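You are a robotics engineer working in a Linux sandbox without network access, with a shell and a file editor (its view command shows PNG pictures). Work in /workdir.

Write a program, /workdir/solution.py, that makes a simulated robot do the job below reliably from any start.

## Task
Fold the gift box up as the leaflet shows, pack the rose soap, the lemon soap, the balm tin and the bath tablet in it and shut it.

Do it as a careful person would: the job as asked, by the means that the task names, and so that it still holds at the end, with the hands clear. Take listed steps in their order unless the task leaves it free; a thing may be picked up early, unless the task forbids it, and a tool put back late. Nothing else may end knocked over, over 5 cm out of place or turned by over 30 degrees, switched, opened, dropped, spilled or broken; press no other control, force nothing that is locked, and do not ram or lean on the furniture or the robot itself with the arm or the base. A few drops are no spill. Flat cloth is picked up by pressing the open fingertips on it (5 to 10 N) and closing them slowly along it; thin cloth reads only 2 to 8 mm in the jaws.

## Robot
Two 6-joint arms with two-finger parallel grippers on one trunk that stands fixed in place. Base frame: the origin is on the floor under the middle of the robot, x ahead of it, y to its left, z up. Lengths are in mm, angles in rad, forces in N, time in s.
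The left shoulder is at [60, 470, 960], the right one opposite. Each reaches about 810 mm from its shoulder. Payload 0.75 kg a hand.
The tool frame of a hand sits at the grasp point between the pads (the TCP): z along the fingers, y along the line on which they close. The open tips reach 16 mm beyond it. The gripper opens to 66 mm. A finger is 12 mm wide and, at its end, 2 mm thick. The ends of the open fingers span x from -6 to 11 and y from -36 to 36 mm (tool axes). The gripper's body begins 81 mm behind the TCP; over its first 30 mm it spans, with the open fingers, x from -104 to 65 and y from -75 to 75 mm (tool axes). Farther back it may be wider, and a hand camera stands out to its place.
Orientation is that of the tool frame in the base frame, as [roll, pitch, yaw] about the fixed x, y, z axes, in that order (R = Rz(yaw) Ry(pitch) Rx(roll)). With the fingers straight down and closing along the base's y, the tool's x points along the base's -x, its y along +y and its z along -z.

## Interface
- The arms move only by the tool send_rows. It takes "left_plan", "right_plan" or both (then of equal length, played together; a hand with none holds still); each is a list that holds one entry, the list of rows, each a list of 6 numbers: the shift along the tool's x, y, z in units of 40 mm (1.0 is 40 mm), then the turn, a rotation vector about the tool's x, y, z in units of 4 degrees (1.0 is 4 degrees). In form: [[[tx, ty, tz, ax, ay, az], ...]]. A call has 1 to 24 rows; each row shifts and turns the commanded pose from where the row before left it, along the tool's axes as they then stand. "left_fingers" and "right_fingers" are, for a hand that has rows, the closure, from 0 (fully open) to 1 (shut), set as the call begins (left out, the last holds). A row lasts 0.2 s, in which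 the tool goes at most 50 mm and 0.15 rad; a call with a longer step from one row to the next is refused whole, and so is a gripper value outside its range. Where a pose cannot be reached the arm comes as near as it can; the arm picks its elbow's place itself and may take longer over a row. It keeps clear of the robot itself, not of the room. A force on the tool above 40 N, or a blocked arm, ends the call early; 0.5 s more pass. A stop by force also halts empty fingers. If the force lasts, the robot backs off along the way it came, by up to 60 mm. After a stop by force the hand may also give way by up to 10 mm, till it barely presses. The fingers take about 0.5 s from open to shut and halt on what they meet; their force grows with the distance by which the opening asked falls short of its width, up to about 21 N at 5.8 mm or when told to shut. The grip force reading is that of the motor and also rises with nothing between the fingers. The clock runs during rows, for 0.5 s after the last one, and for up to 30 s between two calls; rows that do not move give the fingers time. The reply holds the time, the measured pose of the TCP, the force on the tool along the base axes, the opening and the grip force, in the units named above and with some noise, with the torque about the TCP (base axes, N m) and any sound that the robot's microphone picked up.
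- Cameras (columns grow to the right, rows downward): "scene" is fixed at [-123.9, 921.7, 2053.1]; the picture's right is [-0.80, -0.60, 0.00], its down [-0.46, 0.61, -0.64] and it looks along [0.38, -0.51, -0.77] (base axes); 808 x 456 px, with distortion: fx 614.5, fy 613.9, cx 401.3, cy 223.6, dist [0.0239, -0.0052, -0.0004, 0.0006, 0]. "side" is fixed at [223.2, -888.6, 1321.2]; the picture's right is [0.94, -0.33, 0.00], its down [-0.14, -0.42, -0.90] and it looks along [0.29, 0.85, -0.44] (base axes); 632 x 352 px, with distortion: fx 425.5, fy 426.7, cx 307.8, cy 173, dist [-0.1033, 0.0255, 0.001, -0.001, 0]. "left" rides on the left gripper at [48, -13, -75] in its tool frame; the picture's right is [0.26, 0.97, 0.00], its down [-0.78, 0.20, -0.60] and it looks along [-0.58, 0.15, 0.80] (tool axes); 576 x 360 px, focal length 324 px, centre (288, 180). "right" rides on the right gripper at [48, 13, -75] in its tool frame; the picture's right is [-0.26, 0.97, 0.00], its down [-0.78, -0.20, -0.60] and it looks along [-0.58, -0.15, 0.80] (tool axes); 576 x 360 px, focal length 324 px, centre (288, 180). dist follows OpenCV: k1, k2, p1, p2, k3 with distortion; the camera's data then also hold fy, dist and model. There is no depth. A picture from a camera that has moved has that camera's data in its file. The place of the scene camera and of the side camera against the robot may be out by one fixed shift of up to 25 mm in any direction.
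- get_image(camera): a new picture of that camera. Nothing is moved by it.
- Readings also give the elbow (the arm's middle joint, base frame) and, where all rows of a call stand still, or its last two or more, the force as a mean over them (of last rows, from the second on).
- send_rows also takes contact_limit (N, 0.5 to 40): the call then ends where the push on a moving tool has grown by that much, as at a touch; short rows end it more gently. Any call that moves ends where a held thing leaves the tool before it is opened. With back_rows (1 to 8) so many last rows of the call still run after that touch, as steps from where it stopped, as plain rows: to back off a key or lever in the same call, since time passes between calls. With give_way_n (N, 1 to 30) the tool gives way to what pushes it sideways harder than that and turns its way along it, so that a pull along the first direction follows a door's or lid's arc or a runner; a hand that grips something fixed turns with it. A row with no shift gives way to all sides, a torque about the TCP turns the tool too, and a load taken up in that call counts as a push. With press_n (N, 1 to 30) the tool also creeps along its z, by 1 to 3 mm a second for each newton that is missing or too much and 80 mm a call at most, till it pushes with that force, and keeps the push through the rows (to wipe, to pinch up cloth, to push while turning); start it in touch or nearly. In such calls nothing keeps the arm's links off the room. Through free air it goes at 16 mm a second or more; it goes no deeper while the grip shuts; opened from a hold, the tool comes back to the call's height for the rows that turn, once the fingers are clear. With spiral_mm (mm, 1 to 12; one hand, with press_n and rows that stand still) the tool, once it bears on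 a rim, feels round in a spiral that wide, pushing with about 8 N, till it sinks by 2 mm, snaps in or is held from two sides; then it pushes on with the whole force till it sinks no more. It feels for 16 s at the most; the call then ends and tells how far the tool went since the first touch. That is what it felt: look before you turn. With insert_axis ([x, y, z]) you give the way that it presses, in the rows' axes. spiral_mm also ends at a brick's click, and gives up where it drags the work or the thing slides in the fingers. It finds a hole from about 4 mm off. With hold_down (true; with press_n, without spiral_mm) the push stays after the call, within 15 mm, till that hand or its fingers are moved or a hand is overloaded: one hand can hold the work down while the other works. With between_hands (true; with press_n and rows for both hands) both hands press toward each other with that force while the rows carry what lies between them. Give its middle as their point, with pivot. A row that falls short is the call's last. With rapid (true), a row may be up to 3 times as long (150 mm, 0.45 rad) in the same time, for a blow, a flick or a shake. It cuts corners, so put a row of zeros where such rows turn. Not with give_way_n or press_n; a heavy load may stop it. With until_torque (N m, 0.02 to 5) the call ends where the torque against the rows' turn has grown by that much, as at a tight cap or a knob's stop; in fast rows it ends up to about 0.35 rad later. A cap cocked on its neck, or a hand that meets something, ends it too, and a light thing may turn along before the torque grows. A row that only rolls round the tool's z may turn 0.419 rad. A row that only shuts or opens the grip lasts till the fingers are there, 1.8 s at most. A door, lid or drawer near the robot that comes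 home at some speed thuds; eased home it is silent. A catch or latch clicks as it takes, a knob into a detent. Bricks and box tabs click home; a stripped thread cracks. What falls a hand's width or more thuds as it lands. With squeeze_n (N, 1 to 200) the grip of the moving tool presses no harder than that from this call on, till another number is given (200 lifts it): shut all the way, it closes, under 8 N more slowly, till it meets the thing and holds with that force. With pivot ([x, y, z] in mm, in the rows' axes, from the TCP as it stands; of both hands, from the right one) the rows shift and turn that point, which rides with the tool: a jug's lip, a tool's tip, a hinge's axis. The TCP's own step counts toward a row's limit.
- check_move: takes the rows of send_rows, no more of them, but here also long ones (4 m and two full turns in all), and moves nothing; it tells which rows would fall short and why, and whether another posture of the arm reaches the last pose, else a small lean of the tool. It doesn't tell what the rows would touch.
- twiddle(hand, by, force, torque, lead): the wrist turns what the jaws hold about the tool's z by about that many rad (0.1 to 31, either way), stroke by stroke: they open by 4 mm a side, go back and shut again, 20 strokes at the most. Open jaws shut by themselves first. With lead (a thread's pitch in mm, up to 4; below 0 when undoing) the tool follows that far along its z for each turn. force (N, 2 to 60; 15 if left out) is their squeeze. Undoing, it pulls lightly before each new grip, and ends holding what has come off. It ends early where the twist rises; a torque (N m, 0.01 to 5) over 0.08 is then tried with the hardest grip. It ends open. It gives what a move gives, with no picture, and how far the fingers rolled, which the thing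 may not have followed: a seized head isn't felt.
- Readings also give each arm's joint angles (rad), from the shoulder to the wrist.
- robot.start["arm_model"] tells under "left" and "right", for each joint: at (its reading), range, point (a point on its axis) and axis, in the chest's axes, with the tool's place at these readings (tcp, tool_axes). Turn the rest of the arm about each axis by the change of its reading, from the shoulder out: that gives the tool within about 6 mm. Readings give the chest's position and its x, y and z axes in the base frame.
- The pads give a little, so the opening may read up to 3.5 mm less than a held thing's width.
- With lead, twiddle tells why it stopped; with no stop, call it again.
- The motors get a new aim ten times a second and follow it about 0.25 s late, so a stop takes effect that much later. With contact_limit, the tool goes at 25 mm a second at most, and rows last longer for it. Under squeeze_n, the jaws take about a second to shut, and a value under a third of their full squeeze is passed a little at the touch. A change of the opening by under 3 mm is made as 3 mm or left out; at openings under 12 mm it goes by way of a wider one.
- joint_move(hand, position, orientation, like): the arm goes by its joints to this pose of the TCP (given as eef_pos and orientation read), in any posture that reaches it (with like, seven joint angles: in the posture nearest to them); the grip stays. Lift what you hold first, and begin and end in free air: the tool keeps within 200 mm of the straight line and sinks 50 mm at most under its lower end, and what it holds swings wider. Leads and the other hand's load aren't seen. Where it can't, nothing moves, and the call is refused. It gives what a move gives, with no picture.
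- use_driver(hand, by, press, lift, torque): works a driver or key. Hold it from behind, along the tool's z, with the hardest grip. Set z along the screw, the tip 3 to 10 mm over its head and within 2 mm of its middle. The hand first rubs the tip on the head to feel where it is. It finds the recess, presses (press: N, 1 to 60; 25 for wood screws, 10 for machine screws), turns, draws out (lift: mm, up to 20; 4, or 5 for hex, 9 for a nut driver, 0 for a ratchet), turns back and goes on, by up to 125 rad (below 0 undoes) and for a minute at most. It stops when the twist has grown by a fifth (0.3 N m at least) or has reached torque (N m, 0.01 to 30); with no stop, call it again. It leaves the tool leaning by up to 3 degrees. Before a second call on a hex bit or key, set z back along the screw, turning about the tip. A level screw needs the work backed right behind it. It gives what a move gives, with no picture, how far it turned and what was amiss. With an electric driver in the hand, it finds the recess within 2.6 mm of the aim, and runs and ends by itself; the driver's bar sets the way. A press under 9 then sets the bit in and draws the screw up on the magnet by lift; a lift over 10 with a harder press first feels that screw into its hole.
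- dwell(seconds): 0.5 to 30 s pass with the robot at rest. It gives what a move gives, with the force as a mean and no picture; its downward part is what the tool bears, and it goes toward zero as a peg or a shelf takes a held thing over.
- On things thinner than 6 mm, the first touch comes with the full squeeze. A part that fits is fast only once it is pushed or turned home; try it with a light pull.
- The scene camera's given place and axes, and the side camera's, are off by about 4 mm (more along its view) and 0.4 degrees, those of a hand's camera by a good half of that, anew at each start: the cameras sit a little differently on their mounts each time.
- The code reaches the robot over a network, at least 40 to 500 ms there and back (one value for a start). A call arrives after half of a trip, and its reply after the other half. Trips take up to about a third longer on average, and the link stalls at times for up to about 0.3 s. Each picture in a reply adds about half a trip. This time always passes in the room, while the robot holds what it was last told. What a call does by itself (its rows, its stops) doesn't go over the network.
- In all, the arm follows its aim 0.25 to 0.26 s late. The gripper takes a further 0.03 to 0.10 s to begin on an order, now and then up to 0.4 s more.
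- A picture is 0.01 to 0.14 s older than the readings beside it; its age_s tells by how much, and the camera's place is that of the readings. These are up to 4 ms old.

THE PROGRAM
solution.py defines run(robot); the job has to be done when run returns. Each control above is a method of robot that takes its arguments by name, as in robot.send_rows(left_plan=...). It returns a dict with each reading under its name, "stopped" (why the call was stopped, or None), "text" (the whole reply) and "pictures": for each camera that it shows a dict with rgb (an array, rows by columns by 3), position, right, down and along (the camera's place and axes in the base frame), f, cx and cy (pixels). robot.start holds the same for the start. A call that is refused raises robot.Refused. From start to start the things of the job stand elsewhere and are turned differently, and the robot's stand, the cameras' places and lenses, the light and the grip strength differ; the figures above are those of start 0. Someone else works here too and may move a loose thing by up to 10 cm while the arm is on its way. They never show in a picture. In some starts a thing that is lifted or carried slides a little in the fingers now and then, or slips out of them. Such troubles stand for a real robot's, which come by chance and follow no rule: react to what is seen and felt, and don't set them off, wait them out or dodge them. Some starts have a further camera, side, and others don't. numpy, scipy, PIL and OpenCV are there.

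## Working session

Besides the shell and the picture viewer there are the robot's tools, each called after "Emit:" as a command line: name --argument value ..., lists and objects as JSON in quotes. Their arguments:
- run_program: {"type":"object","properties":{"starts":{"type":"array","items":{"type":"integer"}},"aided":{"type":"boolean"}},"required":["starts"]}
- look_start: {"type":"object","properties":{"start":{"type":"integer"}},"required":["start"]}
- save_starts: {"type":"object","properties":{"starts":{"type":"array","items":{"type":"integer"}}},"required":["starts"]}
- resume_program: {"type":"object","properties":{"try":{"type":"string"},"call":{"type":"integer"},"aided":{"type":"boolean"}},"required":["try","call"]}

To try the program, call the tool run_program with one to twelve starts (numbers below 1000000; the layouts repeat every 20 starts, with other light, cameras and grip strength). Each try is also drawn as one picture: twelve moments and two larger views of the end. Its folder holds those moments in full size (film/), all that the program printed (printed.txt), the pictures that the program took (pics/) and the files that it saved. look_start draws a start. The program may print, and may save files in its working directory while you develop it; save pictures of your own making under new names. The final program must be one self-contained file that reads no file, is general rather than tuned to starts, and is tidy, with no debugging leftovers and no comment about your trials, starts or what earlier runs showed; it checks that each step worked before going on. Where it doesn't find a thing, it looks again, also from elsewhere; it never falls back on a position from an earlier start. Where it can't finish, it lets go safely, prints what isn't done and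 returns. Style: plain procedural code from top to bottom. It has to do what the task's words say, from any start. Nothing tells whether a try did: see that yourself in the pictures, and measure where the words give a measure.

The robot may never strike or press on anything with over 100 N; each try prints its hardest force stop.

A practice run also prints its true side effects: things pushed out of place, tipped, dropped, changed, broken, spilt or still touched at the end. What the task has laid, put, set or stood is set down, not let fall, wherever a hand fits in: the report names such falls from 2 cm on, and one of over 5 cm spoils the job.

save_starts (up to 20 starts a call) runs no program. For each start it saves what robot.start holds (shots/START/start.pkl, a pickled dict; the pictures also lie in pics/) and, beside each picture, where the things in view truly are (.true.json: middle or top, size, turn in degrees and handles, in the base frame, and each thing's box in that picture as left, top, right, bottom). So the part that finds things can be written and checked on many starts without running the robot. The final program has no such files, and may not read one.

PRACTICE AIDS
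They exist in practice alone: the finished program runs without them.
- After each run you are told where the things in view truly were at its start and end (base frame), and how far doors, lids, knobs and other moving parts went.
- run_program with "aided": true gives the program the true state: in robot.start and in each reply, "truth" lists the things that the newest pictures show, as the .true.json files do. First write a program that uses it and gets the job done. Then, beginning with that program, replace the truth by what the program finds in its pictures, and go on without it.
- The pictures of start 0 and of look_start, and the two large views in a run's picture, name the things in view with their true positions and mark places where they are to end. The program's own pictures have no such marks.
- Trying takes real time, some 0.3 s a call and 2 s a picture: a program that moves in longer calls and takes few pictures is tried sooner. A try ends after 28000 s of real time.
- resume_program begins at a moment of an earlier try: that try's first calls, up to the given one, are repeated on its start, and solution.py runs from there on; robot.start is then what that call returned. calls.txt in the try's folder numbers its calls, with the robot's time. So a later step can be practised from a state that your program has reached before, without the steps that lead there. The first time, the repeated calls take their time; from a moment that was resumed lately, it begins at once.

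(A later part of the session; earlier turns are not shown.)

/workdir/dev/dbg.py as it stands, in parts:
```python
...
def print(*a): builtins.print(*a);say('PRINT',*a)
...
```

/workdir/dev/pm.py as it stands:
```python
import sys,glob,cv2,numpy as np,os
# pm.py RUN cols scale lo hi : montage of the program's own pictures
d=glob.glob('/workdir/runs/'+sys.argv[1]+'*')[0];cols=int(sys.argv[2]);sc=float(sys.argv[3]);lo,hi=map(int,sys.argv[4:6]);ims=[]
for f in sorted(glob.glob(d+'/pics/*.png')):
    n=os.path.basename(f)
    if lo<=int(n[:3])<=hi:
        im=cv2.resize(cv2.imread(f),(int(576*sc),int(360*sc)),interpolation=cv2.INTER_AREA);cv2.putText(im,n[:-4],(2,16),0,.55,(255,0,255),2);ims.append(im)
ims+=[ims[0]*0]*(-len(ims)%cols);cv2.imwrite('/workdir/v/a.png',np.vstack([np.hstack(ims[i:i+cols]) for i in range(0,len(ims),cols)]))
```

View /workdir/v/a.png

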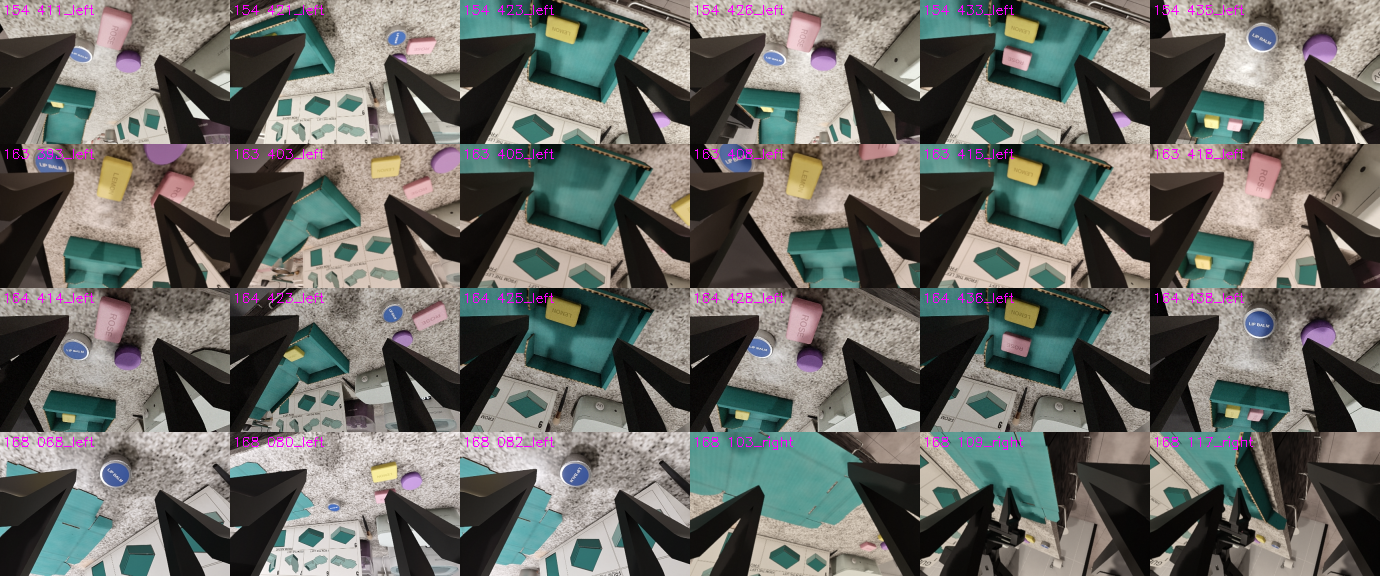

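Emit:
run_program --starts '[170,171,172,173,174,175,176,177,178,179]'

```text
start 170: the program ran to its end; ended at 983 s after 421 calls; force stops 0; side effects: none; picture: runs/155_start170/film.png
truly, at the start (base frame, mm): gift box middle [436.0, -235.0, 839.0], turned 176.0 degrees; rose soap middle [444.0, 124.0, 847.0], turned -75.0 degrees; gift box inside top [436.0, -237.0, 841.0], turned 176.0 degrees; lemon soap middle [344.0, 48.0, 847.0], turned -95.0 degrees; balm tin middle [426.0, 37.0, 847.0], turned -12.0 degrees; bath tablet middle [369.0, 122.0, 847.0], turned -17.0 degrees; gift box right side middle [338.0, -228.0, 839.0], turned to 0.0 degrees (shut 90.0, open 0.0); gift box right back ear middle [331.0, -331.0, 839.0], turned to 0.0 degrees (shut 90.0, open 0.0); gift box right front ear middle [346.0, -123.0, 839.0], turned to -0.0 degrees (shut 90.0, open 0.0); gift box back wall middle [429.0, -338.0, 839.0], turned to -0.0 degrees (shut 90.0, open 0.0); gift box front wall middle [444.0, -132.0, 839.0], turned to -0.0 degrees (shut 90.0, open 0.0); gift box wall top middle [445.0, -107.0, 839.0], turned to -0.0 degrees (shut 90.0, open 0.0); UV steriliser start button middle [543.0, 200.0, 868.0], slid to -0.0 (shut 0.0, open 2.0); gift box inner wall middle [447.0, -83.0, 839.0], turned to 0.0 degrees (shut 90.0, open 0.0); gift box left side middle [534.0, -242.0, 839.0], turned to 0.0 degrees (shut 90.0, open 0.0); gift box right lid wing middle [333.0, -432.0, 839.0], turned to 0.0 degrees (shut 90.0, open 0.0)
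truly, at the end (base frame, mm): gift box middle [392.0, 58.0, 839.0], turned -179.0 degrees; rose soap middle [423.0, 26.0, 850.0], turned -89.0 degrees; gift box inside top [392.0, 56.0, 841.0], turned -179.0 degrees; lemon soap middle [363.0, 24.0, 850.0], turned -89.0 degrees; balm tin middle [362.0, 83.0, 850.0], turned -9.0 degrees; bath tablet middle [422.0, 85.0, 850.0], turned -14.0 degrees; wax pot's bail middle [575.0, -530.0, 899.0], turned to -0.0 degrees (shut 0.0, open 180.0); gift box wall top middle [391.0, 137.0, 883.0], turned to 83.9 degrees (shut 90.0, open 0.0); gift box right front ear middle [341.0, 136.0, 861.0], turned to 89.5 degrees (shut 90.0, open 0.0); gift box front wall middle [391.0, 140.0, 861.0], turned to 89.4 degrees (shut 90.0, open 0.0); gift box inner wall middle [391.0, 133.0, 862.0], turned to 95.6 degrees (shut 90.0, open 0.0); gift box lid flap middle [391.0, 129.0, 866.0], turned to 87.6 degrees (shut 90.0, open 0.0); UV steriliser lid middle [599.0, 270.0, 905.0], turned to -0.0 degrees (shut 0.0, open 105.0); gift box left front ear middle [441.0, 137.0, 861.0], turned to 89.5 degrees (shut 90.0, open 0.0); UV steriliser start button middle [543.0, 200.0, 868.0], slid to -0.0 (shut 0.0, open 2.0); wax pot middle [610.0, -530.0, 871.0], turned -90.0 degrees
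truly, parts that move: gift box right side turns from 90 (shut) to 0 (open) degrees: 0 at the start, 0 to 158 on the way, 89 at the end; gift box right back ear turns from 90 (shut) to 0 (open) degrees: 0 at the start, -63.4 to 166.8 on the way, 89.4 at the end; gift box right front ear turns from 90 (shut) to 0 (open) degrees: -0 at the start, -69.8 to 163.7 on the way, 89.5 at the end; gift box back wall turns from 90 (shut) to 0 (open) degrees: -0 at the start, -1.5 to 90.6 on the way, 88.2 at the end; gift box front wall turns from 90 (shut) to 0 (open) degrees: -0 at the start, -0 to 89.8 on the way, 89.4 at the end; gift box wall top turns from 90 (shut) to 0 (open) degrees: -0 at the start, -0.1 to 102.3 on the way, 83.9 at the end; UV steriliser start button slides from 0 (shut) to 2 (open) mm: -0 at the start, -0 to -0 on the way, -0 at the end; gift box inner wall turns from 90 (shut) to 0 (open) degrees: 0 at the start, 0 to 99.7 on the way, 95.6 at the end
The box is folded, packed and shut.

start 171: the program ran to its end; ended at 1031 s after 412 calls; force stops 0; side effects: none; picture: runs/155_start171/film.png
truly, at the start (base frame, mm): gift box middle [379.0, -99.0, 839.0], turned 164.0 degrees; rose soap middle [429.0, 284.0, 847.0], turned -80.0 degrees; gift box inside top [378.0, -101.0, 841.0], turned 164.0 degrees; lemon soap middle [345.0, 170.0, 847.0], turned -99.0 degrees; balm tin middle [458.0, 175.0, 847.0], turned -3.0 degrees; bath tablet middle [348.0, 273.0, 847.0], turned -23.0 degrees; gift box right side middle [284.0, -72.0, 839.0], turned to -0.0 degrees (shut 90.0, open 0.0); gift box right front ear middle [314.0, 29.0, 839.0], turned to -0.0 degrees (shut 90.0, open 0.0); gift box right back ear middle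 [256.0, -171.0, 839.0], turned to 0.0 degrees (shut 90.0, open 0.0); gift box front wall middle [407.0, 0.0, 839.0], turned to -0.0 degrees (shut 90.0, open 0.0); gift box wall top middle [414.0, 24.0, 839.0], turned to -0.0 degrees (shut 90.0, open 0.0); gift box inner wall middle [421.0, 48.0, 839.0], turned to 0.0 degrees (shut 90.0, open 0.0); gift box back wall middle [350.0, -198.0, 839.0], turned to -0.0 degrees (shut 90.0, open 0.0); gift box left side middle [473.0, -126.0, 839.0], turned to 0.0 degrees (shut 90.0, open 0.0); gift box left front ear middle [502.0, -25.0, 839.0], turned to -0.0 degrees (shut 90.0, open 0.0); gift box right lid wing middle [237.0, -271.0, 839.0], turned to 0.0 degrees (shut 90.0, open 0.0)
truly, at the end (base frame, mm): gift box middle [389.0, 62.0, 839.0], turned -180.0 degrees; rose soap middle [420.0, 31.0, 850.0], turned -90.0 degrees; gift box inside top [389.0, 60.0, 841.0], turned -180.0 degrees; lemon soap middle [359.0, 30.0, 850.0], turned -90.0 degrees; balm tin middle [359.0, 91.0, 850.0], turned -3.0 degrees; bath tablet middle [420.0, 89.0, 850.0], turned -23.0 degrees; wax pot's bail middle [575.0, -380.0, 899.0], turned to -0.0 degrees (shut 0.0, open 180.0); UV steriliser start button middle [543.0, 350.0, 868.0], slid to -0.0 (shut 0.0, open 2.0); UV steriliser lid middle [599.0, 420.0, 905.0], turned to -0.0 degrees (shut 0.0, open 105.0); gift box right front ear middle [340.0, 140.0, 861.0], turned to 89.5 degrees (shut 90.0, open 0.0); gift box wall top middle [389.0, 141.0, 883.0], turned to 86.9 degrees (shut 90.0, open 0.0); gift box front wall middle [389.0, 144.0, 861.0], turned to 89.3 degrees (shut 90.0, open 0.0); gift box inner wall middle [389.0, 137.0, 862.0], turned to 92.3 degrees (shut 90.0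, open 0.0); gift box lid flap middle [389.0, 132.0, 866.0], turned to 86.5 degrees (shut 90.0, open 0.0); UV steriliser middle [600.0, 420.0, 868.0], turned -90.0 degrees; gift box left front ear middle [439.0, 140.0, 861.0], turned to 89.5 degrees (shut 90.0, open 0.0)
truly, parts that move: gift box right side turns from 90 (shut) to 0 (open) degrees: -0 at the start, -0 to 158.2 on the way, 89 at the end; gift box right front ear turns from 90 (shut) to 0 (open) degrees: -0 at the start, -69.9 to 164.9 on the way, 89.5 at the end; gift box right back ear turns from 90 (shut) to 0 (open) degrees: 0 at the start, -65.5 to 165.5 on the way, 89.2 at the end; gift box front wall turns from 90 (shut) to 0 (open) degrees: -0 at the start, -0 to 89.9 on the way, 89.3 at the end; gift box wall top turns from 90 (shut) to 0 (open) degrees: -0 at the start, -0 to 119.1 on the way, 86.9 at the end; gift box inner wall turns from 90 (shut) to 0 (open) degrees: 0 at the start, 0 to 105.4 on the way, 92.3 at the end; gift box back wall turns from 90 (shut) to 0 (open) degrees: -0 at the start, -1.4 to 90.6 on the way, 86.7 at the end; gift box left side turns from 90 (shut) to 0 (open) degrees: 0 at the start, 0 to 156 on the way, 89 at the end
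The box is folded, packed and shut.

start 172: the program ran to its end; ended at 950 s after 405 calls; force stops 0; side effects: none; picture: runs/155_start172/film.png
truly, at the start (base frame, mm): gift box middle [460.0, -101.0, 839.0], turned 179.0 degrees; rose soap middle [478.0, 231.0, 847.0], turned -72.0 degrees; gift box inside top [460.0, -103.0, 841.0], turned 179.0 degrees; lemon soap middle [403.0, 150.0, 847.0], turned -72.0 degrees; balm tin middle [474.0, 131.0, 847.0], turned -2.0 degrees; bath tablet middle [391.0, 241.0, 847.0], turned -1.0 degrees; gift box right side middle [362.0, -100.0, 839.0], turned to 0.0 degrees (shut 90.0, open 0.0); gift box right front ear middle [363.0, 5.0, 839.0], turned to -0.0 degrees (shut 90.0, open 0.0); gift box right back ear middle [361.0, -203.0, 839.0], turned to 0.0 degrees (shut 90.0, open 0.0); gift box front wall middle [461.0, 2.0, 839.0], turned to -0.0 degrees (shut 90.0, open 0.0); gift box wall top middle [461.0, 27.0, 839.0], turned to 0.0 degrees (shut 90.0, open 0.0); gift box inner wall middle [461.0, 51.0, 839.0], turned to 0.0 degrees (shut 90.0, open 0.0); gift box back wall middle [459.0, -205.0, 839.0], turned to -0.0 degrees (shut 90.0, open 0.0); gift box right lid wing middle [370.0, -305.0, 839.0], turned to 0.0 degrees (shut 90.0, open 0.0); gift box left side middle [558.0, -102.0, 839.0], turned to 0.0 degrees (shut 90.0, open 0.0); gift box left front ear middle [559.0, 3.0, 839.0], turned to -0.0 degrees (shut 90.0, open 0.0)
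truly, at the end (base frame, mm): gift box middle [397.0, 58.0, 839.0], turned -180.0 degrees; rose soap middle [427.0, 26.0, 850.0], turned -90.0 degrees; gift box inside top [397.0, 56.0, 841.0], turned -180.0 degrees; lemon soap middle [367.0, 26.0, 850.0], turned -90.0 degrees; balm tin middle [366.0, 82.0, 850.0], turned -2.0 degrees; bath tablet middle [427.0, 87.0, 850.0], turned 1.0 degrees; gift box right front ear middle [347.0, 136.0, 861.0], turned to 89.5 degrees (shut 90.0, open 0.0); gift box wall top middle [397.0, 136.0, 883.0], turned to 89.1 degrees (shut 90.0, open 0.0); gift box front wall middle [397.0, 139.0, 861.0], turned to 89.4 degrees (shut 90.0, open 0.0); gift box inner wall middle [397.0, 133.0, 861.0], turned to 91.5 degrees (shut 90.0, open 0.0); gift box lid flap middle [397.0, 128.0, 865.0], turned to 85.1 degrees (shut 90.0, open 0.0); wax pot's bail middle [625.0, -430.0, 899.0], turned to -0.0 degrees (shut 0.0, open 180.0); UV steriliser start button middle [594.0, 300.0, 868.0], slid to -0.0 (shut 0.0, open 2.0); gift box left front ear middle [446.0, 136.0, 861.0], turned to 89.5 degrees (shut 90.0, open 0.0); UV steriliser lid middle [649.0, 370.0, 905.0], turned to -0.0 degrees (shut 0.0, open 105.0); gift box right side middle [320.0, 57.0, 861.0], turned to 89.1 degrees (shut 90.0, open 0.0)
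truly, parts that move: gift box right side turns from 90 (shut) to 0 (open) degrees: 0 at the start, 0 to 158.1 on the way, 89.1 at the end; gift box right front ear turns from 90 (shut) to 0 (open) degrees: -0 at the start, -69.6 to 164.9 on the way, 89.5 at the end; gift box right back ear turns from 90 (shut) to 0 (open) degrees: 0 at the start, -65.3 to 167.4 on the way, 89.3 at the end; gift box front wall turns from 90 (shut) to 0 (open) degrees: -0 at the start, -0 to 91.4 on the way, 89.4 at the end; gift box wall top turns from 90 (shut) to 0 (open) degrees: 0 at the start, 0 to 108.3 on the way, 89.1 at the end; gift box inner wall turns from 90 (shut) to 0 (open) degrees: 0 at the start, 0 to 107 on the way, 91.5 at the end; gift box back wall turns from 90 (shut) to 0 (open) degrees: -0 at the start, -1.5 to 90.6 on the way, 87.2 at the end; gift box right lid wing turns from 90 (shut) to 0 (open) degrees: 0 at the start, 0 to 169.3 on the way, 88.4 at the end
The box is folded, packed and shut.

start 173: the program ran to its end; ended at 915 s after 404 calls; force stops 0; side effects: none; picture: runs/155_start173/film.png
truly, at the start (base frame, mm): gift box middle [388.0, -149.0, 839.0], turned 175.0 degrees; rose soap middle [442.0, 181.0, 847.0], turned -84.0 degrees; gift box inside top [388.0, -151.0, 841.0], turned 175.0 degrees; lemon soap middle [366.0, 86.0, 847.0], turned -99.0 degrees; balm tin middle [450.0, 91.0, 847.0], turned -2.0 degrees; bath tablet middle [340.0, 174.0, 847.0], turned 6.0 degrees; gift box right side middle [290.0, -141.0, 839.0], turned to 0.0 degrees (shut 90.0, open 0.0); gift box right front ear middle [299.0, -36.0, 839.0], turned to -0.0 degrees (shut 90.0, open 0.0); gift box right back ear middle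 [282.0, -243.0, 839.0], turned to 0.0 degrees (shut 90.0, open 0.0); gift box front wall middle [396.0, -46.0, 839.0], turned to -0.0 degrees (shut 90.0, open 0.0); gift box wall top middle [399.0, -21.0, 839.0], turned to 0.0 degrees (shut 90.0, open 0.0); gift box inner wall middle [400.0, 3.0, 839.0], turned to 0.0 degrees (shut 90.0, open 0.0); gift box back wall middle [380.0, -252.0, 839.0], turned to -0.0 degrees (shut 90.0, open 0.0); gift box left side middle [486.0, -157.0, 839.0], turned to 0.0 degrees (shut 90.0, open 0.0); gift box right lid wing middle [284.0, -345.0, 839.0], turned to 0.0 degrees (shut 90.0, open 0.0); gift box left front ear middle [494.0, -52.0, 839.0], turned to -0.0 degrees (shut 90.0, open 0.0)
truly, at the end (base frame, mm): gift box middle [386.0, 54.0, 839.0], turned -180.0 degrees; rose soap middle [416.0, 22.0, 850.0], turned -89.0 degrees; gift box inside top [386.0, 52.0, 841.0], turned -180.0 degrees; lemon soap middle [354.0, 22.0, 850.0], turned -90.0 degrees; balm tin middle [354.0, 79.0, 850.0], turned -1.0 degrees; bath tablet middle [415.0, 79.0, 850.0], turned 10.0 degrees; wax pot's bail middle [575.0, -480.0, 899.0], turned to -0.0 degrees (shut 0.0, open 180.0); gift box wall top middle [385.0, 132.0, 883.0], turned to 88.2 degrees (shut 90.0, open 0.0); gift box right front ear middle [335.0, 132.0, 861.0], turned to 89.5 degrees (shut 90.0, open 0.0); gift box front wall middle [385.0, 135.0, 861.0], turned to 89.4 degrees (shut 90.0, open 0.0); UV steriliser lid middle [599.0, 320.0, 905.0], turned to -0.0 degrees (shut 0.0, open 105.0); gift box inner wall middle [385.0, 129.0, 861.0], turned to 92.4 degrees (shut 90.0, open 0.0); gift box lid flap middle [385.0, 125.0, 865.0], turned to 87.5 degrees (shut 90.0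, open 0.0); gift box left front ear middle [435.0, 133.0, 861.0], turned to 89.5 degrees (shut 90.0, open 0.0); wax pot middle [610.0, -480.0, 871.0], turned -90.0 degrees; UV steriliser middle [600.0, 320.0, 868.0], turned -90.0 degrees
truly, parts that move: gift box right side turns from 90 (shut) to 0 (open) degrees: 0 at the start, 0 to 157 on the way, 89 at the end; gift box right front ear turns from 90 (shut) to 0 (open) degrees: -0 at the start, -65.7 to 165.7 on the way, 89.5 at the end; gift box right back ear turns from 90 (shut) to 0 (open) degrees: 0 at the start, -63.8 to 165.1 on the way, 89.5 at the end; gift box front wall turns from 90 (shut) to 0 (open) degrees: -0 at the start, -0 to 91.3 on the way, 89.4 at the end; gift box wall top turns from 90 (shut) to 0 (open) degrees: 0 at the start, -0.1 to 117.2 on the way, 88.2 at the end; gift box inner wall turns from 90 (shut) to 0 (open) degrees: 0 at the start, 0 to 98.4 on the way, 92.4 at the end; gift box back wall turns from 90 (shut) to 0 (open) degrees: -0 at the start, -1.5 to 90.6 on the way, 89.1 at the end; gift box left side turns from 90 (shut) to 0 (open) degrees: 0 at the start, 0 to 155.9 on the way, 88.8 at the end
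The box is folded, packed and shut.

start 174: the program ran to its end; ended at 1174 s after 524 calls; force stops 0; side effects: none; picture: runs/155_start174/film.png
truly, at the start (base frame, mm): gift box middle [510.0, -100.0, 839.0], turned 180.0 degrees; rose soap middle [527.0, 222.0, 847.0], turned -68.0 degrees; gift box inside top [510.0, -102.0, 841.0], turned 180.0 degrees; lemon soap middle [448.0, 119.0, 847.0], turned -87.0 degrees; balm tin middle [535.0, 134.0, 847.0], turned 6.0 degrees; bath tablet middle [451.0, 233.0, 847.0], turned -2.0 degrees; gift box right side middle [412.0, -100.0, 839.0], turned to 0.0 degrees (shut 90.0, open 0.0); gift box right back ear middle [412.0, -203.0, 839.0], turned to 0.0 degrees (shut 90.0, open 0.0); gift box right front ear middle [412.0, 5.0, 839.0], turned to -0.0 degrees (shut 90.0, open 0.0); gift box back wall middle [510.0, -204.0, 839.0], turned to -0.0 degrees (shut 90.0, open 0.0); gift box right lid wing middle [422.0, -304.0, 839.0], turned to 0.0 degrees (shut 90.0, open 0.0); gift box front wall middle [510.0, 3.0, 839.0], turned to -0.0 degrees (shut 90.0, open 0.0); gift box wall top middle [510.0, 28.0, 839.0], turned to 0.0 degrees (shut 90.0, open 0.0); gift box inner wall middle [510.0, 52.0, 839.0], turned to 0.0 degrees (shut 90.0, open 0.0); gift box lid middle [510.0, -302.0, 839.0], turned to 0.0 degrees (shut 90.0, open 0.0); gift box left side middle [608.0, -100.0, 839.0], turned to 0.0 degrees (shut 90.0, open 0.0)
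truly, at the end (base frame, mm): gift box middle [445.0, 63.0, 839.0], turned -178.0 degrees; rose soap middle [473.0, 30.0, 850.0], turned -88.0 degrees; gift box inside top [446.0, 61.0, 841.0], turned -178.0 degrees; lemon soap middle [414.0, 31.0, 850.0], turned -88.0 degrees; balm tin middle [412.0, 89.0, 850.0], turned -12.0 degrees; bath tablet middle [474.0, 92.0, 850.0], turned -168.0 degrees; gift box right front ear middle [393.0, 139.0, 861.0], turned to 89.5 degrees (shut 90.0, open 0.0); gift box wall top middle [443.0, 141.0, 883.0], turned to 84.7 degrees (shut 90.0, open 0.0); gift box front wall middle [443.0, 144.0, 861.0], turned to 89.4 degrees (shut 90.0, open 0.0); gift box inner wall middle [443.0, 138.0, 862.0], turned to 95.8 degrees (shut 90.0, open 0.0); gift box lid flap middle [443.0, 134.0, 866.0], turned to 86.0 degrees (shut 90.0, open 0.0); gift box left front ear middle [493.0, 143.0, 861.0], turned to 89.5 degrees (shut 90.0, open 0.0); wax pot's bail middle [675.0, -430.0, 899.0], turned to -0.0 degrees (shut 0.0, open 180.0); gift box right side middle [369.0, 60.0, 861.0], turned to 89.0 degrees (shut 90.0, open 0.0); gift box right lid wing middle [373.0, 57.0, 866.0], turned to 87.3 degrees (shut 90.0, open 0.0)
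truly, parts that move: gift box right side turns from 90 (shut) to 0 (open) degrees: 0 at the start, 0 to 157.6 on the way, 89 at the end; gift box right back ear turns from 90 (shut) to 0 (open) degrees: 0 at the start, -63.4 to 166.6 on the way, 89.3 at the end; gift box right front ear turns from 90 (shut) to 0 (open) degrees: -0 at the start, -68.1 to 166 on the way, 89.5 at the end; gift box back wall turns from 90 (shut) to 0 (open) degrees: -0 at the start, -1.4 to 90.6 on the way, 87.7 at the end; gift box right lid wing turns from 90 (shut) to 0 (open) degrees: 0 at the start, 0 to 164.3 on the way, 87.3 at the end; gift box front wall turns from 90 (shut) to 0 (open) degrees: -0 at the start, -0 to 90.6 on the way, 89.4 at the end; gift box wall top turns from 90 (shut) to 0 (open) degrees: 0 at the start, 0 to 109.6 on the way, 84.7 at the end; gift box inner wall turns from 90 (shut) to 0 (open) degrees: 0 at the start, 0 to 110.9 on the way, 95.8 at the end
The box is folded, packed and shut.

start 175: the program ran to its end; ended at 1100 s after 471 calls; force stops 0; side effects: none; picture: runs/155_start175/film.png
truly, at the start (base frame, mm): gift box middle [483.0, -256.0, 839.0], turned 173.0 degrees; rose soap middle [501.0, 58.0, 847.0], turned -84.0 degrees; gift box inside top [483.0, -258.0, 841.0], turned 173.0 degrees; lemon soap middle [409.0, -14.0, 847.0], turned -92.0 degrees; balm tin middle [491.0, -19.0, 847.0], turned -10.0 degrees; bath tablet middle [410.0, 87.0, 847.0], turned -19.0 degrees; gift box right front ear middle [398.0, -140.0, 839.0], turned to -0.0 degrees (shut 90.0, open 0.0); gift box right side middle [385.0, -245.0, 839.0], turned to 0.0 degrees (shut 90.0, open 0.0); gift box front wall middle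 [495.0, -154.0, 839.0], turned to -0.0 degrees (shut 90.0, open 0.0); gift box right back ear middle [373.0, -347.0, 839.0], turned to 0.0 degrees (shut 90.0, open 0.0); gift box wall top middle [498.0, -129.0, 839.0], turned to 0.0 degrees (shut 90.0, open 0.0); gift box inner wall middle [501.0, -105.0, 839.0], turned to 0.0 degrees (shut 90.0, open 0.0); gift box back wall middle [471.0, -359.0, 839.0], turned to -0.0 degrees (shut 90.0, open 0.0); UV steriliser start button middle [594.0, 150.0, 868.0], slid to -0.0 (shut 0.0, open 2.0); gift box left front ear middle [593.0, -164.0, 839.0], turned to -0.0 degrees (shut 90.0, open 0.0); gift box right lid wing middle [371.0, -449.0, 839.0], turned to 0.0 degrees (shut 90.0, open 0.0)
truly, at the end (base frame, mm): gift box middle [398.0, 59.0, 839.0], turned -179.0 degrees; rose soap middle [429.0, 27.0, 850.0], turned -88.0 degrees; gift box inside top [398.0, 58.0, 841.0], turned -179.0 degrees; lemon soap middle [368.0, 25.0, 850.0], turned -88.0 degrees; balm tin middle [366.0, 84.0, 850.0], turned -21.0 degrees; bath tablet middle [426.0, 85.0, 850.0], turned -17.0 degrees; gift box wall top middle [396.0, 138.0, 883.0], turned to 84.3 degrees (shut 90.0, open 0.0); gift box right front ear middle [347.0, 137.0, 861.0], turned to 89.5 degrees (shut 90.0, open 0.0); gift box front wall middle [396.0, 141.0, 861.0], turned to 89.4 degrees (shut 90.0, open 0.0); gift box inner wall middle [397.0, 134.0, 862.0], turned to 95.3 degrees (shut 90.0, open 0.0); gift box lid flap middle [397.0, 130.0, 866.0], turned to 86.1 degrees (shut 90.0, open 0.0); gift box left front ear middle [446.0, 139.0, 861.0], turned to 89.5 degrees (shut 90.0, open 0.0); wax pot's bail middle [625.0, -580.0, 899.0], turned to -0.0 degrees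 (shut 0.0, open 180.0); gift box right side middle [321.0, 58.0, 861.0], turned to 89.0 degrees (shut 90.0, open 0.0); gift box right lid wing middle [326.0, 54.0, 866.0], turned to 91.7 degrees (shut 90.0, open 0.0)
truly, parts that move: gift box right front ear turns from 90 (shut) to 0 (open) degrees: -0 at the start, -34.4 to 167.7 on the way, 89.5 at the end; gift box right side turns from 90 (shut) to 0 (open) degrees: 0 at the start, 0 to 148.6 on the way, 89 at the end; gift box front wall turns from 90 (shut) to 0 (open) degrees: -0 at the start, -0 to 92.2 on the way, 89.4 at the end; gift box right back ear turns from 90 (shut) to 0 (open) degrees: 0 at the start, -34.4 to 167.9 on the way, 89.2 at the end; gift box wall top turns from 90 (shut) to 0 (open) degrees: 0 at the start, -0.1 to 116.7 on the way, 84.3 at the end; gift box inner wall turns from 90 (shut) to 0 (open) degrees: 0 at the start, 0 to 106.9 on the way, 95.3 at the end; gift box back wall turns from 90 (shut) to 0 (open) degrees: -0 at the start, -1.5 to 90.6 on the way, 86.7 at the end; UV steriliser start button slides from 0 (shut) to 2 (open) mm: -0 at the start, -0 to -0 on the way, -0 at the end
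The box is folded, packed and shut.

start 176: the program ran to its end; ended at 1046 s after 460 calls; force stops 0; side effects: none; picture: runs/155_start176/film.png
truly, at the start (base frame, mm): gift box middle [483.0, -100.0, 839.0], turned 159.0 degrees; rose soap middle [529.0, 217.0, 847.0], turned -101.0 degrees; gift box inside top [482.0, -102.0, 841.0], turned 159.0 degrees; lemon soap middle [453.0, 136.0, 847.0], turned -89.0 degrees; balm tin middle [556.0, 129.0, 847.0], turned 4.0 degrees; bath tablet middle [440.0, 241.0, 847.0], turned 2.0 degrees; gift box right side middle [391.0, -65.0, 839.0], turned to -0.0 degrees (shut 90.0, open 0.0); gift box right back ear middle [355.0, -161.0, 839.0], turned to 0.0 degrees (shut 90.0, open 0.0); gift box right front ear middle [428.0, 33.0, 839.0], turned to -0.0 degrees (shut 90.0, open 0.0); gift box right lid wing middle [328.0, -260.0, 839.0], turned to 0.0 degrees (shut 90.0, open 0.0); gift box back wall middle [446.0, -197.0, 839.0], turned to -0.0 degrees (shut 90.0, open 0.0); gift box front wall middle [519.0, -3.0, 839.0], turned to -0.0 degrees (shut 90.0, open 0.0); gift box lid middle [412.0, -288.0, 839.0], turned to -0.0 degrees (shut 90.0, open 0.0); gift box wall top middle [528.0, 20.0, 839.0], turned to -0.0 degrees (shut 90.0, open 0.0); gift box inner wall middle [537.0, 43.0, 839.0], turned to 0.0 degrees (shut 90.0, open 0.0); gift box left side middle [574.0, -135.0, 839.0], turned to 0.0 degrees (shut 90.0, open 0.0)
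truly, at the end (base frame, mm): gift box middle [440.0, 60.0, 839.0], turned -178.0 degrees; balm tin middle [409.0, 84.0, 850.0], turned -7.0 degrees; bath tablet middle [467.0, 86.0, 850.0], turned 4.0 degrees; gift box right front ear middle [388.0, 137.0, 861.0], turned to 89.5 degrees (shut 90.0, open 0.0); gift box wall top middle [438.0, 139.0, 883.0], turned to 88.0 degrees (shut 90.0, open 0.0); gift box front wall middle [438.0, 142.0, 861.0], turned to 89.4 degrees (shut 90.0, open 0.0); gift box inner wall middle [438.0, 135.0, 862.0], turned to 92.6 degrees (shut 90.0, open 0.0); gift box lid flap middle [438.0, 131.0, 866.0], turned to 87.1 degrees (shut 90.0, open 0.0); gift box left front ear middle [487.0, 140.0, 861.0], turned to 89.5 degrees (shut 90.0, open 0.0); wax pot's bail middle [675.0, -430.0, 899.0], turned to -0.0 degrees (shut 0.0, open 180.0); gift box right side middle [363.0, 58.0, 861.0], turned to 89.0 degrees (shut 90.0, open 0.0); gift box right lid wing middle [368.0, 55.0, 866.0], turned to 87.6 degrees (shut 90.0, open 0.0); UV steriliser start button middle [643.0, 300.0, 868.0], slid to -0.0 (shut 0.0, open 2.0)
truly, parts that move: gift box right side turns from 90 (shut) to 0 (open) degrees: -0 at the start, -0 to 157.6 on the way, 89 at the end; gift box right back ear turns from 90 (shut) to 0 (open) degrees: 0 at the start, -63 to 166.8 on the way, 89.4 at the end; gift box right front ear turns from 90 (shut) to 0 (open) degrees: -0 at the start, -68.1 to 164.3 on the way, 89.5 at the end; gift box right lid wing turns from 90 (shut) to 0 (open) degrees: 0 at the start, 0 to 167.2 on the way, 87.6 at the end; gift box back wall turns from 90 (shut) to 0 (open) degrees: -0 at the start, -1.3 to 90.6 on the way, 88.7 at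 the end; gift box front wall turns from 90 (shut) to 0 (open) degrees: -0 at the start, -0 to 91.2 on the way, 89.4 at the end; gift box lid turns from 90 (shut) to 0 (open) degrees: -0 at the start, -0 to 91.2 on the way, 91.2 at the end; gift box wall top turns from 90 (shut) to 0 (open) degrees: -0 at the start, -0 to 112.1 on the way, 88 at the end
The box is folded, packed and shut.

start 177: the program ran to its end; ended at 974 s after 417 calls; force stops 0; side effects: none; picture: runs/155_start177/film.png
truly, at the start (base frame, mm): gift box middle [383.0, -158.0, 839.0], turned 163.0 degrees; rose soap middle [450.0, 166.0, 847.0], turned -96.0 degrees; gift box inside top [382.0, -160.0, 841.0], turned 163.0 degrees; lemon soap middle [354.0, 79.0, 847.0], turned -79.0 degrees; balm tin middle [437.0, 90.0, 847.0], turned -1.0 degrees; bath tablet middle [374.0, 185.0, 847.0], turned -14.0 degrees; gift box right side middle [289.0, -130.0, 839.0], turned to 0.0 degrees (shut 90.0, open 0.0); gift box right back ear middle [259.0, -228.0, 839.0], turned to 0.0 degrees (shut 90.0, open 0.0); gift box right front ear middle [320.0, -29.0, 839.0], turned to -0.0 degrees (shut 90.0, open 0.0); gift box back wall middle [352.0, -257.0, 839.0], turned to -0.0 degrees (shut 90.0, open 0.0); gift box front wall middle [413.0, -60.0, 839.0], turned to -0.0 degrees (shut 90.0, open 0.0); gift box wall top middle [420.0, -36.0, 839.0], turned to -0.0 degrees (shut 90.0, open 0.0); gift box left side middle [476.0, -187.0, 839.0], turned to 0.0 degrees (shut 90.0, open 0.0); UV steriliser start button middle [543.0, 250.0, 868.0], slid to -0.0 (shut 0.0, open 2.0); gift box inner wall middle [427.0, -12.0, 839.0], turned to 0.0 degrees (shut 90.0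, open 0.0); gift box left back ear middle [446.0, -285.0, 839.0], turned to 0.0 degrees (shut 90.0, open 0.0)
truly, at the end (base frame, mm): gift box middle [386.0, 60.0, 839.0], turned -179.0 degrees; rose soap middle [415.0, 30.0, 850.0], turned -89.0 degrees; gift box inside top [386.0, 58.0, 841.0], turned -179.0 degrees; lemon soap middle [355.0, 24.0, 850.0], turned -89.0 degrees; balm tin middle [354.0, 86.0, 850.0], turned 0.0 degrees; bath tablet middle [414.0, 86.0, 850.0], turned -9.0 degrees; wax pot's bail middle [575.0, -480.0, 899.0], turned to -0.0 degrees (shut 0.0, open 180.0); gift box wall top middle [384.0, 138.0, 883.0], turned to 88.1 degrees (shut 90.0, open 0.0); gift box right front ear middle [334.0, 137.0, 861.0], turned to 89.5 degrees (shut 90.0, open 0.0); gift box front wall middle [384.0, 142.0, 861.0], turned to 89.4 degrees (shut 90.0, open 0.0); gift box inner wall middle [384.0, 135.0, 861.0], turned to 92.5 degrees (shut 90.0, open 0.0); gift box lid flap middle [384.0, 131.0, 866.0], turned to 85.0 degrees (shut 90.0, open 0.0); UV steriliser lid middle [599.0, 320.0, 905.0], turned to -0.0 degrees (shut 0.0, open 105.0); UV steriliser start button middle [543.0, 250.0, 868.0], slid to -0.0 (shut 0.0, open 2.0); gift box left front ear middle [434.0, 140.0, 861.0], turned to 89.5 degrees (shut 90.0, open 0.0); wax pot middle [610.0, -480.0, 871.0], turned -90.0 degrees
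truly, parts that move: gift box right side turns from 90 (shut) to 0 (open) degrees: 0 at the start, 0 to 158.3 on the way, 89.1 at the end; gift box right back ear turns from 90 (shut) to 0 (open) degrees: 0 at the start, -64.7 to 164.8 on the way, 89.3 at the end; gift box right front ear turns from 90 (shut) to 0 (open) degrees: -0 at the start, -70.6 to 165.8 on the way, 89.5 at the end; gift box back wall turns from 90 (shut) to 0 (open) degrees: -0 at the start, -1.5 to 90.6 on the way, 86.8 at the end; gift box front wall turns from 90 (shut) to 0 (open) degrees: -0 at the start, -0 to 90.2 on the way, 89.4 at the end; gift box wall top turns from 90 (shut) to 0 (open) degrees: -0 at the start, -0.1 to 113.4 on the way, 88.1 at the end; gift box left side turns from 90 (shut) to 0 (open) degrees: 0 at the start, 0 to 159.2 on the way, 88.9 at the end; UV steriliser start button slides from 0 (shut) to 2 (open) mm: -0 at the start, -0 to -0 on the way, -0 at the end
The box is folded, packed and shut.

start 178: the program ran to its end; ended at 1120 s after 520 calls; force stops 0; side effects: bath tablet was let fall 5 cm into its place; picture: runs/155_start178/film.png
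truly, at the start (base frame, mm): gift box middle [397.0, -53.0, 839.0], turned 172.0 degrees; rose soap middle [425.0, 254.0, 847.0], turned -86.0 degrees; gift box inside top [397.0, -55.0, 841.0], turned 172.0 degrees; lemon soap middle [360.0, 174.0, 847.0], turned -72.0 degrees; balm tin middle [441.0, 183.0, 847.0], turned -8.0 degrees; bath tablet middle [340.0, 270.0, 847.0], turned -29.0 degrees; gift box right side middle [300.0, -39.0, 839.0], turned to 0.0 degrees (shut 90.0, open 0.0); gift box right front ear middle [314.0, 65.0, 839.0], turned to -0.0 degrees (shut 90.0, open 0.0); gift box right back ear middle [286.0, -141.0, 839.0], turned to 0.0 degrees (shut 90.0, open 0.0); gift box front wall middle [411.0, 49.0, 839.0], turned to -0.0 degrees (shut 90.0, open 0.0); gift box back wall middle [383.0, -155.0, 839.0], turned to -0.0 degrees (shut 90.0, open 0.0); gift box wall top middle [414.0, 74.0, 839.0], turned to 0.0 degrees (shut 90.0, open 0.0); gift box inner wall middle [418.0, 98.0, 839.0], turned to 0.0 degrees (shut 90.0, open 0.0); gift box left side middle [494.0, -66.0, 839.0], turned to 0.0 degrees (shut 90.0, open 0.0); gift box right lid wing middle [281.0, -243.0, 839.0], turned to 0.0 degrees (shut 90.0, open 0.0); gift box left front ear middle [508.0, 38.0, 839.0], turned to -0.0 degrees (shut 90.0, open 0.0)
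truly, at the end (base frame, mm): gift box middle [394.0, 54.0, 839.0], turned 179.0 degrees; rose soap middle [420.0, 24.0, 850.0], turned -91.0 degrees; gift box inside top [394.0, 52.0, 841.0], turned 179.0 degrees; lemon soap middle [362.0, 20.0, 850.0], turned -90.0 degrees; balm tin middle [364.0, 80.0, 850.0], turned -153.0 degrees; bath tablet middle [418.0, 83.0, 850.0], turned -66.0 degrees; gift box right back ear middle [341.0, -26.0, 861.0], turned to 85.0 degrees (shut 90.0, open 0.0); gift box right side middle [317.0, 55.0, 861.0], turned to 88.8 degrees (shut 90.0, open 0.0); gift box back wall middle [393.0, -48.0, 847.0], turned to 21.1 degrees (shut 90.0, open 0.0); gift box left back ear middle [446.0, -26.0, 861.0], turned to 88.3 degrees (shut 90.0, open 0.0); gift box wall top middle [395.0, 132.0, 883.0], turned to 86.5 degrees (shut 90.0, open 0.0); gift box inner wall middle [395.0, 129.0, 862.0], turned to 92.5 degrees (shut 90.0, open 0.0); gift box right front ear middle [345.0, 133.0, 862.0], turned to 89.5 degrees (shut 90.0, open 0.0); gift box left side middle [471.0, 53.0, 861.0], turned to 88.8 degrees (shut 90.0, open 0.0); gift box right lid wing middle [320.0, -118.0, 918.0], turned to 87.9 degrees (shut 90.0, open 0.0); gift box front wall middle [395.0, 136.0, 861.0], turned to 89.3 degrees (shut 90.0, open 0.0)
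truly, parts that move: gift box right side turns from 90 (shut) to 0 (open) degrees: 0 at the start, 0 to 156.8 on the way, 88.8 at the end; gift box right front ear turns from 90 (shut) to 0 (open) degrees: -0 at the start, -63.5 to 164.9 on the way, 89.5 at the end; gift box right back ear turns from 90 (shut) to 0 (open) degrees: 0 at the start, -63.4 to 165.9 on the way, 85 at the end; gift box front wall turns from 90 (shut) to 0 (open) degrees: -0 at the start, -0 to 91.7 on the way, 89.3 at the end; gift box back wall turns from 90 (shut) to 0 (open) degrees: -0 at the start, -1.4 to 71.5 on the way, 21.1 at the end; gift box wall top turns from 90 (shut) to 0 (open) degrees: 0 at the start, 0 to 114.2 on the way, 86.5 at the end; gift box inner wall turns from 90 (shut) to 0 (open) degrees: 0 at the start, 0 to 107.4 on the way, 92.5 at the end; gift box left side turns from 90 (shut) to 0 (open) degrees: 0 at the start, 0 to 154.1 on the way, 88.8 at the end
Stopped, since the bath tablet was not found. Not done: packing, shutting

start 179: the program ran to its end; ended at 1051 s after 466 calls; force stops 0; side effects: none; picture: runs/155_start179/film.png
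truly, at the start (base frame, mm): gift box middle [434.0, -258.0, 839.0], turned 164.0 degrees; rose soap middle [497.0, 76.0, 847.0], turned -85.0 degrees; gift box inside top [434.0, -259.0, 841.0], turned 164.0 degrees; lemon soap middle [409.0, -16.0, 847.0], turned -78.0 degrees; balm tin middle [485.0, -11.0, 847.0], turned -6.0 degrees; bath tablet middle [422.0, 79.0, 847.0], turned 20.0 degrees; gift box right front ear middle [369.0, -130.0, 839.0], turned to -0.0 degrees (shut 90.0, open 0.0); gift box right side middle [340.0, -231.0, 839.0], turned to 0.0 degrees (shut 90.0, open 0.0); UV steriliser start button middle [594.0, 150.0, 868.0], slid to -0.0 (shut 0.0, open 2.0); gift box right back ear middle [312.0, -330.0, 839.0], turned to 0.0 degrees (shut 90.0, open 0.0); gift box front wall middle [462.0, -158.0, 839.0], turned to -0.0 degrees (shut 90.0, open 0.0); gift box wall top middle [469.0, -134.0, 839.0], turned to 0.0 degrees (shut 90.0, open 0.0); gift box inner wall middle [476.0, -111.0, 839.0], turned to 0.0 degrees (shut 90.0, open 0.0); UV steriliser lid middle [649.0, 220.0, 905.0], turned to -0.0 degrees (shut 0.0, open 105.0); UV steriliser middle [650.0, 220.0, 868.0], turned -90.0 degrees; gift box back wall middle [406.0, -357.0, 839.0], turned to -0.0 degrees (shut 90.0, open 0.0)
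truly, at the end (base frame, mm): gift box middle [395.0, 58.0, 839.0], turned -180.0 degrees; rose soap middle [426.0, 26.0, 850.0], turned -89.0 degrees; gift box inside top [395.0, 57.0, 841.0], turned -180.0 degrees; lemon soap middle [364.0, 25.0, 850.0], turned -90.0 degrees; balm tin middle [364.0, 86.0, 850.0], turned -25.0 degrees; bath tablet middle [423.0, 85.0, 850.0], turned 23.0 degrees; gift box right front ear middle [345.0, 137.0, 861.0], turned to 89.5 degrees (shut 90.0, open 0.0); gift box wall top middle [395.0, 137.0, 883.0], turned to 87.3 degrees (shut 90.0, open 0.0); gift box front wall middle [395.0, 140.0, 861.0], turned to 89.4 degrees (shut 90.0, open 0.0); gift box inner wall middle [395.0, 133.0, 862.0], turned to 93.3 degrees (shut 90.0, open 0.0); gift box lid flap middle [395.0, 129.0, 866.0], turned to 85.1 degrees (shut 90.0, open 0.0); gift box left front ear middle [444.0, 137.0, 861.0], turned to 89.5 degrees (shut 90.0, open 0.0); wax pot's bail middle [625.0, -580.0, 899.0], turned to -0.0 degrees (shut 0.0, open 180.0); gift box right side middle [318.0, 58.0, 861.0], turned to 89.1 degrees (shut 90.0, open 0.0); gift box right lid wing middle [323.0, 54.0, 866.0], turned to 90.8 degrees (shut 90.0, open 0.0); gift box lid middle [395.0, 51.0, 883.0], turned to 92.8 degrees (shut 90.0, open 0.0)
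truly, parts that move: gift box right front ear turns from 90 (shut) to 0 (open) degrees: -0 at the start, -51.3 to 165.1 on the way, 89.5 at the end; gift box right side turns from 90 (shut) to 0 (open) degrees: 0 at the start, 0 to 153.3 on the way, 89.1 at the end; UV steriliser start button slides from 0 (shut) to 2 (open) mm: -0 at the start, -0 to -0 on the way, -0 at the end; gift box right back ear turns from 90 (shut) to 0 (open) degrees: 0 at the start, -51.3 to 165.9 on the way, 89.3 at the end; gift box front wall turns from 90 (shut) to 0 (open) degrees: -0 at the start, -0 to 91.6 on the way, 89.4 at the end; gift box wall top turns from 90 (shut) to 0 (open) degrees: 0 at the start, -0.1 to 104.7 on the way, 87.3 at the end; gift box inner wall turns from 90 (shut) to 0 (open) degrees: 0 at the start, -0.1 to 110.4 on the way, 93.3 at the end; UV steriliser lid turns from 0 (shut) to 105 (open) degrees: -0 at the start, -0 to -0 on the way, -0 at the end
The box is folded, packed and shut.
```

```bash
cd /workdir && python3 - <<'E'
import glob
for d in sorted(glob.glob('runs/155_start1*')):
    calls=[l.split() for l in open(d+'/calls.txt')]
    gi=[int(c[0]) for c in calls if c[3]=='get_image']
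    pics=sorted(p.split('/')[-1][:-4] for p in glob.glob(d+'/pics/*.png') if '/000_' not in p)
    jm=[int(c[0]) for c in calls if c[3]=='joint_move'][2::2]
    print(d,len(gi),len(pics),[(j,[p for g,p in zip(gi,pics) if g<j][-1]) for j in jm])
    if '178' in d: print(list(zip(gi,pics))[40:])
E
python3 dev/pm.py 155_start178 6 0.4 385 999
```

```text
runs/155_start170 61 61 [(241, '276_left'), (246, '276_left')]
runs/155_start171 64 64 []
runs/155_start172 59 59 []
runs/155_start173 59 59 [(230, '255_left')]
runs/155_start174 98 98 [(244, '277_left'), (249, '277_left'), (387, '434_left'), (402, '449_left')]
runs/155_start175 78 78 []
runs/155_start176 64 64 []
runs/155_start177 60 60 [(237, '269_left')]
runs/155_start178 113 113 [(228, '261_left'), (360, '407_left'), (486, '535_left')]
[(289, '335_right'), (291, '337_right'), (300, '347_right'), (310, '358_right'), (312, '360_right'), (322, '371_right'), (332, '381_left'), (334, '383_left'), (337, '386_left'), (344, '394_left'), (346, '396_left'), (353, '403_left'), (356, '407_left'), (365, '416_left'), (367, '418_scene'), (369, '420_left'), (371, '422_left'), (373, '424_left'), (375, '426_scene'), (379, '430_scene'), (381, '432_left'), (384, '435_left'), (386, '437_left'), (388, '439_left'), (390, '441_left'), (392, '443_left'), (400, '452_left'), (402, '454_left'), (409, '461_left'), (411, '463_left'), (413, '465_left'), (415, '467_left'), (417, '469_left'), (419, '471_left'), (421, '473_left'), (423, '476_left'), (425, '478_left'), (432, '485_left'), (434, '487_left'), (436, '489_left'), (438, '491_left'), (440, '493_left'), (442, '495_left'), (444, '497_left'), (446, '499_scene'), (448, '501_left'), (450, '503_left'), (452, '505_left'), (454, '507_scene'), (458, '511_scene'), (466, '519_left'), (468, '521_left'), (470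, '523_left'), (472, '525_left'), (474, '527_left'), (476, '529_left'), (478, '531_left'), (480, '533_left'), (482, '535_left'), (491, '545_left'), (493, '547_scene'), (495, '549_left'), (497, '551_left'), (499, '553_left'), (501, '555_scene'), (503, '557_left'), (505, '559_left'), (507, '561_left'), (509, '563_left'), (512, '566_left'), (514, '568_left'), (516, '570_left'), (518, '572_left')]
runs/155_start179 76 76 [(361, '399_right')]
```

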